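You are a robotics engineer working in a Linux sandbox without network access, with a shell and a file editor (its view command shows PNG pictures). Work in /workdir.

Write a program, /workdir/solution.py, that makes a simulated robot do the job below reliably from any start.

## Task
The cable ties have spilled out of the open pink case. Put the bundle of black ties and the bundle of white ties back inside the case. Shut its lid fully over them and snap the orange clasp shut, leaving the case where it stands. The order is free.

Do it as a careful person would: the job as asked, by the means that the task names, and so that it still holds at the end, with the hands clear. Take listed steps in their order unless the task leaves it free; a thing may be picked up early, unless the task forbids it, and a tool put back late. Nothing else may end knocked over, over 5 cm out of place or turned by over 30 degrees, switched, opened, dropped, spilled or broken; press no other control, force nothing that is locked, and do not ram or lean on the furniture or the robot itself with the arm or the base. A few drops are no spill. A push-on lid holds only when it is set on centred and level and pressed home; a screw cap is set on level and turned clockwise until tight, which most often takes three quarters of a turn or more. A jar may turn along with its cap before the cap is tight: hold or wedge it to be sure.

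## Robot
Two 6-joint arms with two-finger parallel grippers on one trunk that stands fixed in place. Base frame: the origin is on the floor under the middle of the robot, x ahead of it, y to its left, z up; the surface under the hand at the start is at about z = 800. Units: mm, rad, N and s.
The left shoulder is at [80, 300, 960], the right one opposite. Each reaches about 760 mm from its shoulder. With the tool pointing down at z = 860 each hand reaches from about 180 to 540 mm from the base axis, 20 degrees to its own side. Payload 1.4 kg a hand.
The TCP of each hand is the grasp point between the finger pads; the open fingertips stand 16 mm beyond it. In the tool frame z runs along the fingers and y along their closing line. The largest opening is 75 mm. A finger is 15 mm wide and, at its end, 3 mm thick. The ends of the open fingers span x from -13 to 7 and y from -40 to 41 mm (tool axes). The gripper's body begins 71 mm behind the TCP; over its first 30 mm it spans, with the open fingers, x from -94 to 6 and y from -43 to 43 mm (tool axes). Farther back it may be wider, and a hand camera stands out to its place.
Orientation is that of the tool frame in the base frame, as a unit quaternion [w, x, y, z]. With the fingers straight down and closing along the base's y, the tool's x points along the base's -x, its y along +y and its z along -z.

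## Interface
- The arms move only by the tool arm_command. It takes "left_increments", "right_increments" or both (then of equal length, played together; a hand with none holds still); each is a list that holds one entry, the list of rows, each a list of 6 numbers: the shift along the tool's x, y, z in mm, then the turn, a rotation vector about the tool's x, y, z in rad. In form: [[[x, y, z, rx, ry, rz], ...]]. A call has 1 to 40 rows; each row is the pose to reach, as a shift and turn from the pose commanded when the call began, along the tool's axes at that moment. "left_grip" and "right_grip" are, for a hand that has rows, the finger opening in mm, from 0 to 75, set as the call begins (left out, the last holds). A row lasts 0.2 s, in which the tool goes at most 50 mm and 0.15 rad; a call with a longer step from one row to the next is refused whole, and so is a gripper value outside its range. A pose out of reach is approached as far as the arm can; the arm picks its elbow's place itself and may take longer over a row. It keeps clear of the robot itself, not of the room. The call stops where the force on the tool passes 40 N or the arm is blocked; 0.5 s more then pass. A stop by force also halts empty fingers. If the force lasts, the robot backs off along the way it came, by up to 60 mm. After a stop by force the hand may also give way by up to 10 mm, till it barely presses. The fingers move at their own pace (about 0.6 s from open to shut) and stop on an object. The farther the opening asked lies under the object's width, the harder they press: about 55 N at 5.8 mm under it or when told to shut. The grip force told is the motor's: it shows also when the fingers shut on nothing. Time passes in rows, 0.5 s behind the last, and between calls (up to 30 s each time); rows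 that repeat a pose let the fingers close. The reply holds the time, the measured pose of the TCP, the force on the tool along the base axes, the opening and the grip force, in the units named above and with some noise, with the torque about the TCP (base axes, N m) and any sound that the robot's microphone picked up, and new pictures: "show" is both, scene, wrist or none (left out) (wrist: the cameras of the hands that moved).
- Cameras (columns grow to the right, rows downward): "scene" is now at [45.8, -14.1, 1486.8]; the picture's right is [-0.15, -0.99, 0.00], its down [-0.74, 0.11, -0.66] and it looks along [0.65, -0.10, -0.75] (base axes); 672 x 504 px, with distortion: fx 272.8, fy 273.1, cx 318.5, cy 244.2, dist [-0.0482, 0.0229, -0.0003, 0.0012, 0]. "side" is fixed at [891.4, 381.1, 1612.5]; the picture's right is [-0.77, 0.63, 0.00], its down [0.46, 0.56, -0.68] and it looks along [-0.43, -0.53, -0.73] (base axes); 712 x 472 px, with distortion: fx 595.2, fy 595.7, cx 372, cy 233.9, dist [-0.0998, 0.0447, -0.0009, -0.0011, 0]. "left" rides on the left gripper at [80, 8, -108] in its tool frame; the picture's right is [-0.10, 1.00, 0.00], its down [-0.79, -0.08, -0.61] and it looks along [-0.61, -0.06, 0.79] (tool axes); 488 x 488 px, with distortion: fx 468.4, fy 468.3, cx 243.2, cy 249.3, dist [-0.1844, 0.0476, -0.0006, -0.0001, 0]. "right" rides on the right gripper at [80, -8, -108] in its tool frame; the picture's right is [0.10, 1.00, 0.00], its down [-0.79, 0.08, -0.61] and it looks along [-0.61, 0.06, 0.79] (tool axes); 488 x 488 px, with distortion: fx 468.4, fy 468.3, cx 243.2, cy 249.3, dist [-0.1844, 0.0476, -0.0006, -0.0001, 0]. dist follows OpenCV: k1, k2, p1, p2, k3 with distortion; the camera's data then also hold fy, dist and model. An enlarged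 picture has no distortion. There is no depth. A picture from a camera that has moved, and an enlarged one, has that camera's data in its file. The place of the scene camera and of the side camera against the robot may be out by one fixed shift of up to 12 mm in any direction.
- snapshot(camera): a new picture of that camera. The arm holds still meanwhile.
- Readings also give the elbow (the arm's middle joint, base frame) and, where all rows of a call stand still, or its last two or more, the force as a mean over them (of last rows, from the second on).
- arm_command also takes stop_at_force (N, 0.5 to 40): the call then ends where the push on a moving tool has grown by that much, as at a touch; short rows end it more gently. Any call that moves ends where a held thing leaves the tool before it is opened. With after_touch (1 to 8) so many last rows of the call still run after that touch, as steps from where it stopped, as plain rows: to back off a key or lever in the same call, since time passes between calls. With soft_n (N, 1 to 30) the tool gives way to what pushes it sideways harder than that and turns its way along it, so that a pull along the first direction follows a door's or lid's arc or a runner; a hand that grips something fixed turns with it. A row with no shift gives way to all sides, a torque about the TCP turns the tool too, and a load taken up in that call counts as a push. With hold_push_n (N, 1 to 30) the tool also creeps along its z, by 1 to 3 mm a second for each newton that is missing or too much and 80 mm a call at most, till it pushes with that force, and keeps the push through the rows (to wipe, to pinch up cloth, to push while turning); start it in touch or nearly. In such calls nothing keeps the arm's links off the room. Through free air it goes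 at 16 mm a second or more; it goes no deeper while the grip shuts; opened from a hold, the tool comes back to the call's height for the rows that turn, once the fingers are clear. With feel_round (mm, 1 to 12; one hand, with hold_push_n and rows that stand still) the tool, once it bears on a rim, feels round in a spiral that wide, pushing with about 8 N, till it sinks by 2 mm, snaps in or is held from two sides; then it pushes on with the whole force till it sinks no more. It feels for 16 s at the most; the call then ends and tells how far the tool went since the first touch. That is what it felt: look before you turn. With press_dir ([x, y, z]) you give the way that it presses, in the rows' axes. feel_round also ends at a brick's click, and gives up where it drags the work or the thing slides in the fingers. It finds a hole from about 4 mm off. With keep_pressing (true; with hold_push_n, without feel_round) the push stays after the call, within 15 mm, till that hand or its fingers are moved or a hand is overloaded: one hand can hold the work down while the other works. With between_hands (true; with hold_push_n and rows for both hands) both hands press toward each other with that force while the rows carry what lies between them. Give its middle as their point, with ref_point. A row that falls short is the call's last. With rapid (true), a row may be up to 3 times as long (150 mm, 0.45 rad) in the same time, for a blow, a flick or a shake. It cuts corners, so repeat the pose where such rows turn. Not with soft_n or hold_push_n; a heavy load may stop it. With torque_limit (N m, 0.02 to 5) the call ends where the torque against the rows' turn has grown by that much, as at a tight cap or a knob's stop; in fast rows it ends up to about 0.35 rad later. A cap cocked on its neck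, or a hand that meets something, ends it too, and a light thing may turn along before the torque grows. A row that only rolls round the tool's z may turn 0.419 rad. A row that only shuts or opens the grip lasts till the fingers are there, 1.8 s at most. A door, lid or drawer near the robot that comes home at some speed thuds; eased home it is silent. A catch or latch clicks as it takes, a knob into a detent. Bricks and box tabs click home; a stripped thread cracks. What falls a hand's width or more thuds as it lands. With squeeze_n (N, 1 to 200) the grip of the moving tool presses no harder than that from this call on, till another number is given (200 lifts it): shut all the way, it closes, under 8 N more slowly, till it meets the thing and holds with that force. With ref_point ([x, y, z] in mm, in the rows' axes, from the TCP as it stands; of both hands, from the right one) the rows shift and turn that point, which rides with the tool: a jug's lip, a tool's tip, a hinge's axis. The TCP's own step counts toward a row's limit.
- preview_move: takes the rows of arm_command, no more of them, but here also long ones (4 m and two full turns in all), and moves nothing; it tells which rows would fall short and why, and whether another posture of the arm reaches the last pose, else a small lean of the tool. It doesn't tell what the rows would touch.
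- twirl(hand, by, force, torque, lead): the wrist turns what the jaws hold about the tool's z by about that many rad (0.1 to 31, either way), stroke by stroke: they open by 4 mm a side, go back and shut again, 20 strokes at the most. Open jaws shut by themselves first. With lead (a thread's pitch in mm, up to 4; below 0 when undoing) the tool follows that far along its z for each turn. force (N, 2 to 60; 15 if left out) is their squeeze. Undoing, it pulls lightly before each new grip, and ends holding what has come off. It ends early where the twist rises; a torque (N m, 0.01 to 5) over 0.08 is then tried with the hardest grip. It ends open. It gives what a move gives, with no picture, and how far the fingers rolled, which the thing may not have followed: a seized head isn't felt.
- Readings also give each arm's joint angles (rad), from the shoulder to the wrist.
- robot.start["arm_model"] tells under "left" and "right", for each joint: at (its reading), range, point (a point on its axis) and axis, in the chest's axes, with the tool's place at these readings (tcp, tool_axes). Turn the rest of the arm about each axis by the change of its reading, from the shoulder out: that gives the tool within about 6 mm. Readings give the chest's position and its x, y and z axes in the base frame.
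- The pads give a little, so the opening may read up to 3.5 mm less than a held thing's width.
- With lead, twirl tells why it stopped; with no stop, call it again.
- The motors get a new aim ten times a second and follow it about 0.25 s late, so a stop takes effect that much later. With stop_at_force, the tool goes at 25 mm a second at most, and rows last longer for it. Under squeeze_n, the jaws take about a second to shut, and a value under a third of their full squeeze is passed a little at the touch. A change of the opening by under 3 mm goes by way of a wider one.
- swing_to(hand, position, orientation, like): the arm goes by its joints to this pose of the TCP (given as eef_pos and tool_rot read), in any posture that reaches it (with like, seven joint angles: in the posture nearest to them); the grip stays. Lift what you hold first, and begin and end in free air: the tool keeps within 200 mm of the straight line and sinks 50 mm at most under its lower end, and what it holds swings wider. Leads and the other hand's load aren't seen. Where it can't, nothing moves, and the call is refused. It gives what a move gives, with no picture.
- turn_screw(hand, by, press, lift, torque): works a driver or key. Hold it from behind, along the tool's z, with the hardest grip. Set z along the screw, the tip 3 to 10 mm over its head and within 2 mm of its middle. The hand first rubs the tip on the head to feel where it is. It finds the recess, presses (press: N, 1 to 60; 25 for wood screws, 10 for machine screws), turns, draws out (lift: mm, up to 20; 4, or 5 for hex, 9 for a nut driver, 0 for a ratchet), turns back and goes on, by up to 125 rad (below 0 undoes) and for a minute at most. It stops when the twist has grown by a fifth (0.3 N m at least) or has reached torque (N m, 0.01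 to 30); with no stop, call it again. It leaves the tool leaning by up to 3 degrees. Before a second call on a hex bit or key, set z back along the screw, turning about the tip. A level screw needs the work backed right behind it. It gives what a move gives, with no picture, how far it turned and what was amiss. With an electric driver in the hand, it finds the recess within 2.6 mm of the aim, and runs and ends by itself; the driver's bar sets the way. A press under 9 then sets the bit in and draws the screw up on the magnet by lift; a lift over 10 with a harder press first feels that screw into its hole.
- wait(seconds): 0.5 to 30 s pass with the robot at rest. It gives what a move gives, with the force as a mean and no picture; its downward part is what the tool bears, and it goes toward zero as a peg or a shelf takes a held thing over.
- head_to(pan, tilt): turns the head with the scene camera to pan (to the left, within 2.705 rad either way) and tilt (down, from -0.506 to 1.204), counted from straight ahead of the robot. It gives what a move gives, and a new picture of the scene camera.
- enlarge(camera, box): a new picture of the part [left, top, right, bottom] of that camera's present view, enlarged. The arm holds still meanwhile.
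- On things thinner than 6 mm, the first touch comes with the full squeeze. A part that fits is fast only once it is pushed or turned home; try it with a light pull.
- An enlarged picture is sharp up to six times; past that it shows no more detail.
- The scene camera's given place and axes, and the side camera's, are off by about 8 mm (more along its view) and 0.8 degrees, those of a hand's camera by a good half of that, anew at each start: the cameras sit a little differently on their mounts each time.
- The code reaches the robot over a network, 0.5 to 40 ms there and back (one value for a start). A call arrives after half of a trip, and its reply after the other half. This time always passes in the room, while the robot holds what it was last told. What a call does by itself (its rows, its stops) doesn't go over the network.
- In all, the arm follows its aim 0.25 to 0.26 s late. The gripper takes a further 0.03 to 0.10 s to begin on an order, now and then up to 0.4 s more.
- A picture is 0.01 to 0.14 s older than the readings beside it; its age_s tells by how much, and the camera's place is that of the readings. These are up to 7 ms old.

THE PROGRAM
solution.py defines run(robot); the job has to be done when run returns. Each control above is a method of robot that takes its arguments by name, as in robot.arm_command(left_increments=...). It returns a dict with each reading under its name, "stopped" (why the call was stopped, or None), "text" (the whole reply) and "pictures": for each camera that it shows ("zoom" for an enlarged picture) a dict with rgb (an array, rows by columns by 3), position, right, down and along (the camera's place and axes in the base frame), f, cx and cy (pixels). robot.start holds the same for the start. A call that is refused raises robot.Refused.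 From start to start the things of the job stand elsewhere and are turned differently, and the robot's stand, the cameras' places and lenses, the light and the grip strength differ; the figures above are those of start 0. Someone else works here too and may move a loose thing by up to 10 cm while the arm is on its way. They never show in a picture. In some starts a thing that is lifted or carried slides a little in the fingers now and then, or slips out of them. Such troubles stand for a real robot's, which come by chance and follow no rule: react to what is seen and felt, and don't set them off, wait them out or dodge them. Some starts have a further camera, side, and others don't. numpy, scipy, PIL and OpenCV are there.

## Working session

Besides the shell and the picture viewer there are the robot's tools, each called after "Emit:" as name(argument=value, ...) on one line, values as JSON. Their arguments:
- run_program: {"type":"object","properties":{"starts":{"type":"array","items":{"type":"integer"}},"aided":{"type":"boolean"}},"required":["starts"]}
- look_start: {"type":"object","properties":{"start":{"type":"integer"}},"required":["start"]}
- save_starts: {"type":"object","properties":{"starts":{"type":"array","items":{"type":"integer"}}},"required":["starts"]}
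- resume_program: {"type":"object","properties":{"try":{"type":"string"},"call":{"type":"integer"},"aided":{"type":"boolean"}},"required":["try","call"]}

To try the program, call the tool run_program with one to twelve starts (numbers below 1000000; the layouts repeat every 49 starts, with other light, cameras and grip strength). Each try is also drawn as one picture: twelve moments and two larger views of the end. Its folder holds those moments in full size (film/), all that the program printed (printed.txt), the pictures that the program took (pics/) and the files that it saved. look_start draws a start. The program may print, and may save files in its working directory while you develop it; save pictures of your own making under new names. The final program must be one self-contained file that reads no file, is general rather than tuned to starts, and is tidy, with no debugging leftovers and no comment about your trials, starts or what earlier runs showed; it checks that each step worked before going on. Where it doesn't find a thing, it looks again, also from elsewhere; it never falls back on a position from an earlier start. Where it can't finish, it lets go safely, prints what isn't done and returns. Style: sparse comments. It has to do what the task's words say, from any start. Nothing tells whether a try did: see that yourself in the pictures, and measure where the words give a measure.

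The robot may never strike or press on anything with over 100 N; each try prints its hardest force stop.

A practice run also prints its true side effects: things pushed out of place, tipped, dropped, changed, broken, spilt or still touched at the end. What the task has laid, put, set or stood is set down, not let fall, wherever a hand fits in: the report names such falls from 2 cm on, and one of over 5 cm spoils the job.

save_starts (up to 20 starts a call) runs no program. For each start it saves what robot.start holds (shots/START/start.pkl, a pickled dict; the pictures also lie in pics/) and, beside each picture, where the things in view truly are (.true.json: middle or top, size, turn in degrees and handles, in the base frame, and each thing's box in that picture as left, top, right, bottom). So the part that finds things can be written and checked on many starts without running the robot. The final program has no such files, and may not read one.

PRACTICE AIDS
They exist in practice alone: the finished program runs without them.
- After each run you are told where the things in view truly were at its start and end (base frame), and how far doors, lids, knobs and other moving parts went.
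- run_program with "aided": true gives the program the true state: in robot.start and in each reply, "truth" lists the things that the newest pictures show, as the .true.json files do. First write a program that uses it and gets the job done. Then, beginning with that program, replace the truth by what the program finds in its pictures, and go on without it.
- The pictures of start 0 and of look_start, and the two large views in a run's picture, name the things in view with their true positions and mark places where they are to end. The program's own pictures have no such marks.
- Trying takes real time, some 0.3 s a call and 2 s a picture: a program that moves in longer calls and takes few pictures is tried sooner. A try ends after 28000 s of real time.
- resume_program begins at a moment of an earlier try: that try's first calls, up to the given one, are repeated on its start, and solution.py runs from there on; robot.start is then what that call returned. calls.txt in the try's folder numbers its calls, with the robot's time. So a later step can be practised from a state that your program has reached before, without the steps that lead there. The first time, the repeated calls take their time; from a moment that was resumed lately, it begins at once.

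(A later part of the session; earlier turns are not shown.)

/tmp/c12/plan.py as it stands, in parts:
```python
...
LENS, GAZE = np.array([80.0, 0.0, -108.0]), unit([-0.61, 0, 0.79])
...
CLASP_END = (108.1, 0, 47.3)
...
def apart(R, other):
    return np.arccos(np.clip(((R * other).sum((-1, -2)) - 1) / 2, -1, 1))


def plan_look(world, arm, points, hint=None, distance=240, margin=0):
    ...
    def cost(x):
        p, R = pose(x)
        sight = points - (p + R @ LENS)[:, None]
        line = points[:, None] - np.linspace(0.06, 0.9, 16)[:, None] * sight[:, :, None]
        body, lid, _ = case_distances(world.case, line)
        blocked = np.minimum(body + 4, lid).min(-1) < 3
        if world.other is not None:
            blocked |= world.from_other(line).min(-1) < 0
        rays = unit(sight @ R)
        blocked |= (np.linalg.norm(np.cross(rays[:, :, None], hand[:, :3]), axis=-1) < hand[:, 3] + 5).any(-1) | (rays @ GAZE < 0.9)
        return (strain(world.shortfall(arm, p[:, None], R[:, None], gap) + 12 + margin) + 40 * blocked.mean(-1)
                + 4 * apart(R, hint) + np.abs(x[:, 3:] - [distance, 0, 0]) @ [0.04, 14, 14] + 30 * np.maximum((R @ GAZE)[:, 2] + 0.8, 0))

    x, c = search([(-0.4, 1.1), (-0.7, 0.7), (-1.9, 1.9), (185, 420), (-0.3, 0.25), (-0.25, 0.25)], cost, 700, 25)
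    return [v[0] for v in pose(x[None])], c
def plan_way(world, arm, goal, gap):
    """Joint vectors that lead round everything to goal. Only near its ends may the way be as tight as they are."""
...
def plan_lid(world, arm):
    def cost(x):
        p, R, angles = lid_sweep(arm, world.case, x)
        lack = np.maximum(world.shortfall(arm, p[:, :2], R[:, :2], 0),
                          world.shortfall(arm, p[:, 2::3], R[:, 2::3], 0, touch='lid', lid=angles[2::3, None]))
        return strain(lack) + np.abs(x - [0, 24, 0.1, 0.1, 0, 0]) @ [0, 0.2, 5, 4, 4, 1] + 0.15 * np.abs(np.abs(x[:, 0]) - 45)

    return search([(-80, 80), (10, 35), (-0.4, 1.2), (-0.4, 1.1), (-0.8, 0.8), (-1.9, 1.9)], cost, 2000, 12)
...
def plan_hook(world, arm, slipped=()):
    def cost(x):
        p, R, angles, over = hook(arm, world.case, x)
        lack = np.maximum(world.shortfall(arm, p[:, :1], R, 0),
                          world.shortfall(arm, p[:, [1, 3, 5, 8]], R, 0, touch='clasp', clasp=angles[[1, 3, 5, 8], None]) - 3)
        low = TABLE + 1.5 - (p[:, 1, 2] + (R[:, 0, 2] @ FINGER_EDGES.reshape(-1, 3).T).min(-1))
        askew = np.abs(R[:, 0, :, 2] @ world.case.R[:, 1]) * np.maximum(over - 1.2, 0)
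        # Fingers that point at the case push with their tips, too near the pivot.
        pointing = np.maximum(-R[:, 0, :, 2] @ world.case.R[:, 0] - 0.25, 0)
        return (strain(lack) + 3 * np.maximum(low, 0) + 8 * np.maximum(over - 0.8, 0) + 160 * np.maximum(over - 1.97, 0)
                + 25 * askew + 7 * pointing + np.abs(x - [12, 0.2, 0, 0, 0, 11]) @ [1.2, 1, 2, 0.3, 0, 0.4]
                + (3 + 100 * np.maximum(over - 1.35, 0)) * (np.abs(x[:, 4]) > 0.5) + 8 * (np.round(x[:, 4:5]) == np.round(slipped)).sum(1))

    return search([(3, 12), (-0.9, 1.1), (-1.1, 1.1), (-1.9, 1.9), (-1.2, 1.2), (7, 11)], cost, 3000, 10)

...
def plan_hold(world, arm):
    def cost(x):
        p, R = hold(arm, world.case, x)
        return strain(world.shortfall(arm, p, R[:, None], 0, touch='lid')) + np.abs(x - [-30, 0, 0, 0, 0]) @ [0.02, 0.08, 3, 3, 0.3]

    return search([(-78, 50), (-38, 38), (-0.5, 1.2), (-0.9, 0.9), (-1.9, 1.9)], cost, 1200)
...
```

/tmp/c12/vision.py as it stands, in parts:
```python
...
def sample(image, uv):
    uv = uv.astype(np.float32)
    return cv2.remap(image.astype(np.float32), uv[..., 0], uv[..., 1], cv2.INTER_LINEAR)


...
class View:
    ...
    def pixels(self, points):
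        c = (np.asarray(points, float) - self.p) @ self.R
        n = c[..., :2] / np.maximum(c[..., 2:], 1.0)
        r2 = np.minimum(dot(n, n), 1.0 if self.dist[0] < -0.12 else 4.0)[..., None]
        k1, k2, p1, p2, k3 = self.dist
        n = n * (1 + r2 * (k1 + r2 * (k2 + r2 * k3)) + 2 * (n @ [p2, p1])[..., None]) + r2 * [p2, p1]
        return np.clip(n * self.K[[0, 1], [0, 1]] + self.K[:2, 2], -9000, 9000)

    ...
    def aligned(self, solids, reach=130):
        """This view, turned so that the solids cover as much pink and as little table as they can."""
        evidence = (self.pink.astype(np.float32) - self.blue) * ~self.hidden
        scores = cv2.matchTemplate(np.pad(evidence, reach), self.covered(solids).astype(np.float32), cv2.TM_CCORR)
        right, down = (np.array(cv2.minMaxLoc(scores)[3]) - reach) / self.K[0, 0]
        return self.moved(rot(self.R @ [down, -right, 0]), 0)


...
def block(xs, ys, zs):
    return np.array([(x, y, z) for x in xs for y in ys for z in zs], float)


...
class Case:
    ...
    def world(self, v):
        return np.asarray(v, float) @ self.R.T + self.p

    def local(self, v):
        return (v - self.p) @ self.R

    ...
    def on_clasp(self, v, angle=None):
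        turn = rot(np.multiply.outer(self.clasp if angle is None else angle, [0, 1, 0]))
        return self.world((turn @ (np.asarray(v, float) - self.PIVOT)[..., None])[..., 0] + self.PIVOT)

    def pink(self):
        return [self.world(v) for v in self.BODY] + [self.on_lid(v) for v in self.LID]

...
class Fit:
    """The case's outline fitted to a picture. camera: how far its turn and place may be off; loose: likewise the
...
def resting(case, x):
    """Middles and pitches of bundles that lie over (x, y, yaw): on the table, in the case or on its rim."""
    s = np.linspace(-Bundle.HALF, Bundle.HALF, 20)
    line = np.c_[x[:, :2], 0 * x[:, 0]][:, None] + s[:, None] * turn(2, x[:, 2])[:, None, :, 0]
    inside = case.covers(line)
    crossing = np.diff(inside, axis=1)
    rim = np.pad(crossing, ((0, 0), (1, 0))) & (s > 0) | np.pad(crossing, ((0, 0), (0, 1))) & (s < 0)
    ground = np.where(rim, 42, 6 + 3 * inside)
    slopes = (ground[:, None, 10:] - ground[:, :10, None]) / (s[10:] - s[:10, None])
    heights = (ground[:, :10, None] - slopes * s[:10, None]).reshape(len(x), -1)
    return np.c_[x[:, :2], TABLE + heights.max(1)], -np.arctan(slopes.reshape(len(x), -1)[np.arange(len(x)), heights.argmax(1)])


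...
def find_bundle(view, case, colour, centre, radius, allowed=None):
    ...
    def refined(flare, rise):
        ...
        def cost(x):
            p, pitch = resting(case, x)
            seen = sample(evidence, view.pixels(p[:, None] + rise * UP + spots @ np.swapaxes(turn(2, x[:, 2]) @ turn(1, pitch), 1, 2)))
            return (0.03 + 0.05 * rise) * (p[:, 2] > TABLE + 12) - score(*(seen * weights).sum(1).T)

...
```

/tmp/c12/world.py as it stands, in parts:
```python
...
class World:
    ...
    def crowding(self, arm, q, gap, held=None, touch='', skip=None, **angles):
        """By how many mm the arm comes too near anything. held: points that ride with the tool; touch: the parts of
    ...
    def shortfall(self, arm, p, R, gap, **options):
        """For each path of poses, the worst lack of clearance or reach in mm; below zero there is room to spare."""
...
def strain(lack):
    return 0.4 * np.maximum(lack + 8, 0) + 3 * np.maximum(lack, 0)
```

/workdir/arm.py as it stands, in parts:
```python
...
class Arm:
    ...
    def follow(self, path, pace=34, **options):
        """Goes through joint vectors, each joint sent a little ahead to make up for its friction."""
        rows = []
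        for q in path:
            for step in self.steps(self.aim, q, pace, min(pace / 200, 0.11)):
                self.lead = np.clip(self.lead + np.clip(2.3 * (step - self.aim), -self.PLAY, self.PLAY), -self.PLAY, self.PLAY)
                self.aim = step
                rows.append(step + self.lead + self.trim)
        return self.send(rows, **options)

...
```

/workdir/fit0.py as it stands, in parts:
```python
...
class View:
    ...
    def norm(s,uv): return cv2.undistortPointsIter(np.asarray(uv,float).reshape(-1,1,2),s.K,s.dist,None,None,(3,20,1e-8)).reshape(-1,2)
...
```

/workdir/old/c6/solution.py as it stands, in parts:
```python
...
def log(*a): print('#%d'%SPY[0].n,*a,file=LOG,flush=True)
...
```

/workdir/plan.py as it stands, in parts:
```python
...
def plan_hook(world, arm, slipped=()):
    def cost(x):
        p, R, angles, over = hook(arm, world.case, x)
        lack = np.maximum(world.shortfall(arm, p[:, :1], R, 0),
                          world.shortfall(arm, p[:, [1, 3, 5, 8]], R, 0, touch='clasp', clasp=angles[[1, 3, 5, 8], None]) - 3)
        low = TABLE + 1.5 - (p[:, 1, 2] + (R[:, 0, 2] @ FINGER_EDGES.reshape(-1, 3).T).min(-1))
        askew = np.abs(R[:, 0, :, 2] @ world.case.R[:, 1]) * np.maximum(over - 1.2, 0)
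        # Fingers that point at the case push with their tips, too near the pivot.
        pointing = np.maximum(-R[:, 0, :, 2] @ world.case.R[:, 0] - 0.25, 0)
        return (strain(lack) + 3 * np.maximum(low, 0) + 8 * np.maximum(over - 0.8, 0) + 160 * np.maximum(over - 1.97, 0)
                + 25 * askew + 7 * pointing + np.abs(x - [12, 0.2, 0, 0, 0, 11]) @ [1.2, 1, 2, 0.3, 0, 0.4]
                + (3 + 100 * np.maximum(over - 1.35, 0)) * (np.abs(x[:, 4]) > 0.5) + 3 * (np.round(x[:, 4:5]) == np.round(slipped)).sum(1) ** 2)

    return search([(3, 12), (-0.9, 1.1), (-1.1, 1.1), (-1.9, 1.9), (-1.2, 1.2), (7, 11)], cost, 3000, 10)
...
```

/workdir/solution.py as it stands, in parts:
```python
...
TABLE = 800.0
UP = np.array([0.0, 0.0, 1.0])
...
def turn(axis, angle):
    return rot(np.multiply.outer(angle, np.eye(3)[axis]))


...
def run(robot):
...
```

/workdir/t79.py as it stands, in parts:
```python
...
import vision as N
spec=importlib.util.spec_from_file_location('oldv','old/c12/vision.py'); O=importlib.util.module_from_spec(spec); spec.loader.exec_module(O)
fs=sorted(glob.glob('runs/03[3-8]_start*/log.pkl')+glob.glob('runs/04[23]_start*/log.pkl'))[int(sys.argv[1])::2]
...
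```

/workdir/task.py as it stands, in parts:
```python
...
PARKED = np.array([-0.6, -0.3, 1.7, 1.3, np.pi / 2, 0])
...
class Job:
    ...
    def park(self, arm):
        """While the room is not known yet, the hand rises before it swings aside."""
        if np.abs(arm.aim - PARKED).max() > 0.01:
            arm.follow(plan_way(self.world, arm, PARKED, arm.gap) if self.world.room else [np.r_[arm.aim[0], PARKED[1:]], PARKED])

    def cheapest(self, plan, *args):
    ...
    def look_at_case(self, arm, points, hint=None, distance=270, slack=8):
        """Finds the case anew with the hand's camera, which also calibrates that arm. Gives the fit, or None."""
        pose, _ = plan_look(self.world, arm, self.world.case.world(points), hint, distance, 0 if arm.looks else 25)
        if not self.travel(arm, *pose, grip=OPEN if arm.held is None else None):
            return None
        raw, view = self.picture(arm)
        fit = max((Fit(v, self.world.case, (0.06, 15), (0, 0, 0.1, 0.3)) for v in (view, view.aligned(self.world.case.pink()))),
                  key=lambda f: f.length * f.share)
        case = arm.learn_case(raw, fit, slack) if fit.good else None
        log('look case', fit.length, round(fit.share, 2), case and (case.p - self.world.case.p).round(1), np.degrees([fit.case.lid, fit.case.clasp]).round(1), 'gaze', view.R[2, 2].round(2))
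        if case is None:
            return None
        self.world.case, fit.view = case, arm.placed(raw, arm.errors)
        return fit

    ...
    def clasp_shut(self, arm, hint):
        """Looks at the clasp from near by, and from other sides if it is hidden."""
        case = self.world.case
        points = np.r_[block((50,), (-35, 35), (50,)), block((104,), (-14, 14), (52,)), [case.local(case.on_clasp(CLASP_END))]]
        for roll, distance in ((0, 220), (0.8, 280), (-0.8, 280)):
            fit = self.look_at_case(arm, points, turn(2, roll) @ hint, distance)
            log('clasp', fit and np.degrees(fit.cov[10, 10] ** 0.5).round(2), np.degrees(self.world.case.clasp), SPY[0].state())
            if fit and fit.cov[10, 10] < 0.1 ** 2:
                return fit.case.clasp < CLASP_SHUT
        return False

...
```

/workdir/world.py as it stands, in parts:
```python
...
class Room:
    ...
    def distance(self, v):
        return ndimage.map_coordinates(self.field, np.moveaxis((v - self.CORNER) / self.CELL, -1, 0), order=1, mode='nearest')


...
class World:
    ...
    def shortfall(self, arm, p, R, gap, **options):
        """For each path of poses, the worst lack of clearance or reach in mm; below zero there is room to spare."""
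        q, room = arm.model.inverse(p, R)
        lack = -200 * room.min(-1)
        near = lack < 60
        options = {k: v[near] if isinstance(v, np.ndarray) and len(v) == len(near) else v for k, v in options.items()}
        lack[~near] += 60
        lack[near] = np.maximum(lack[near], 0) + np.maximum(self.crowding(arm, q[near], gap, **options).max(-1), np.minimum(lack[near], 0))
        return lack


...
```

```bash
cd /workdir && python3 - <<'E'
def sub(f,*pairs):
    s=open(f).read()
    for a,b in pairs:
        assert s.count(a)==1,(f,a)
        s=s.replace(a,b)
    open(f,'w').write(s)
sub('vision.py',
("""    return np.c_[x[:, :2], TABLE + heights.max(1)], -np.arctan(slopes.reshape(len(x), -1)[np.arange(len(x)), heights.argmax(1)])
""","""    slope = slopes.reshape(len(x), -1)[np.arange(len(x)), heights.argmax(1)]
    return np.c_[x[:, :2], TABLE + heights.max(1)], -np.arctan(slope)
"""),
("""            seen = sample(evidence, view.pixels(p[:, None] + rise * UP + spots @ np.swapaxes(turn(2, x[:, 2]) @ turn(1, pitch), 1, 2)))
""","""            axes = turn(2, x[:, 2]) @ turn(1, pitch)
            seen = sample(evidence, view.pixels(p[:, None] + rise * UP + spots @ axes.swapaxes(1, 2)))
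"""))
sub('arm.py',
("""                self.lead = np.clip(self.lead + np.clip(2.3 * (step - self.aim), -self.PLAY, self.PLAY), -self.PLAY, self.PLAY)
                self.aim = step
""","""                ahead = np.clip(2.3 * (step - self.aim), -self.PLAY, self.PLAY)
                self.aim, self.lead = step, np.clip(self.lead + ahead, -self.PLAY, self.PLAY)
"""))
sub('world.py',
("""        return ndimage.map_coordinates(self.field, np.moveaxis((v - self.CORNER) / self.CELL, -1, 0), order=1, mode='nearest')
""","""        cells = np.moveaxis((v - self.CORNER) / self.CELL, -1, 0)
        return ndimage.map_coordinates(self.field, cells, order=1, mode='nearest')
"""),
("""        lack[near] = np.maximum(lack[near], 0) + np.maximum(self.crowding(arm, q[near], gap, **options).max(-1), np.minimum(lack[near], 0))
""","""        crowded = self.crowding(arm, q[near], gap, **options).max(-1)
        lack[near] = np.maximum(lack[near], 0) + np.maximum(crowded, np.minimum(lack[near], 0))
"""))
sub('plan.py',
("""        blocked |= (np.linalg.norm(np.cross(rays[:, :, None], hand[:, :3]), axis=-1) < hand[:, 3] + 5).any(-1) | (rays @ GAZE < 0.9)
""","""        blocked |= (np.linalg.norm(np.cross(rays[:, :, None], hand[:, :3]), axis=-1) < hand[:, 3] + 5).any(-1)
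        blocked |= rays @ GAZE < 0.9
"""),
("""                + 4 * apart(R, hint) + np.abs(x[:, 3:] - [distance, 0, 0]) @ [0.04, 14, 14] + 30 * np.maximum((R @ GAZE)[:, 2] + 0.8, 0))
""","""                + 4 * apart(R, hint) + np.abs(x[:, 3:] - [distance, 0, 0]) @ [0.04, 14, 14]
                + 30 * np.maximum((R @ GAZE)[:, 2] + 0.8, 0))
"""),
("""        return strain(lack) + np.abs(x - [0, 24, 0.1, 0.1, 0, 0]) @ [0, 0.2, 5, 4, 4, 1] + 0.15 * np.abs(np.abs(x[:, 0]) - 45)
""","""        return (strain(lack) + np.abs(x - [0, 24, 0.1, 0.1, 0, 0]) @ [0, 0.2, 5, 4, 4, 1]
                + 0.15 * np.abs(np.abs(x[:, 0]) - 45))
"""),
("""        lack = np.maximum(world.shortfall(arm, p[:, :1], R, 0),
                          world.shortfall(arm, p[:, [1, 3, 5, 8]], R, 0, touch='clasp', clasp=angles[[1, 3, 5, 8], None]) - 3)
""","""        some = [1, 3, 5, 8]
        lack = np.maximum(world.shortfall(arm, p[:, :1], R, 0),
                          world.shortfall(arm, p[:, some], R, 0, touch='clasp', clasp=angles[some, None]) - 3)
"""),
("""                + (3 + 100 * np.maximum(over - 1.35, 0)) * (np.abs(x[:, 4]) > 0.5) + 3 * (np.round(x[:, 4:5]) == np.round(slipped)).sum(1) ** 2)
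""","""                + (3 + 100 * np.maximum(over - 1.35, 0)) * (np.abs(x[:, 4]) > 0.5)
                + 3 * (np.round(x[:, 4:5]) == np.round(slipped)).sum(1) ** 2)
"""),
("""        return strain(world.shortfall(arm, p, R[:, None], 0, touch='lid')) + np.abs(x - [-30, 0, 0, 0, 0]) @ [0.02, 0.08, 3, 3, 0.3]
""","""        lack = world.shortfall(arm, p, R[:, None], 0, touch='lid')
        return strain(lack) + np.abs(x - [-30, 0, 0, 0, 0]) @ [0.02, 0.08, 3, 3, 0.3]
"""))
sub('task.py',
("""            arm.follow(plan_way(self.world, arm, PARKED, arm.gap) if self.world.room else [np.r_[arm.aim[0], PARKED[1:]], PARKED])
""","""            raised = np.r_[arm.aim[0], PARKED[1:]]
            arm.follow(plan_way(self.world, arm, PARKED, arm.gap) if self.world.room else [raised, PARKED])
"""),
("""        fit = max((Fit(v, self.world.case, (0.06, 15), (0, 0, 0.1, 0.3)) for v in (view, view.aligned(self.world.case.pink()))),
                  key=lambda f: f.length * f.share)
""","""        views = view, view.aligned(self.world.case.pink())
        fit = max((Fit(v, self.world.case, (0.06, 15), (0, 0, 0.1, 0.3)) for v in views), key=lambda f: f.length * f.share)
"""),
("""        points = np.r_[block((50,), (-35, 35), (50,)), block((104,), (-14, 14), (52,)), [case.local(case.on_clasp(CLASP_END))]]
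""","""        end = case.local(case.on_clasp(CLASP_END))
        points = np.r_[block((50,), (-35, 35), (50,)), block((104,), (-14, 14), (52,)), [end]]
"""))
E
python3 final.py; awk 'length>125 {print length": "$0}' solution.py; cp solution.py old/final1.py
# the tidy build must send the same commands as the logged runs
python3 build.py kin vision arm world plan task spy2 exp10; cp solution.py v/dev.py; cp old/final1.py solution.py
cat > t86.py <<'E'
import sys,pickle,types,numpy as np
def check(run):
    L=pickle.load(open(f'runs/{run}/log.pkl','rb'))
    m=types.ModuleType('m'); exec(open('solution.py').read(),m.__dict__)
    class R:
        start=L[0][2]; n=0; worst=0
        class Refused(Exception): pass
        def __getattr__(s,name):
            def f(**kw):
                R.n+=1; assert L[R.n][0]==name,(R.n,name)
                for k,v in kw.items():
                    if 'incr' in k: R.worst=max(R.worst,np.abs(np.array(v)-L[R.n][1][k]).max())
                return {k:v for k,v in L[R.n][2].items() if k!='truth'}
            return f
    m.run(R()); print(run,R.n,len(L)-1,R.worst)
check(sys.argv[1])
E
export OMP_NUM_THREADS=1; (python3 t86.py 047_start72 &  python3 t86.py 047_start87; wait)
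```

```text
1628 lines; longest 125
047_start87 118 118 0
047_start72 132 132 0
```

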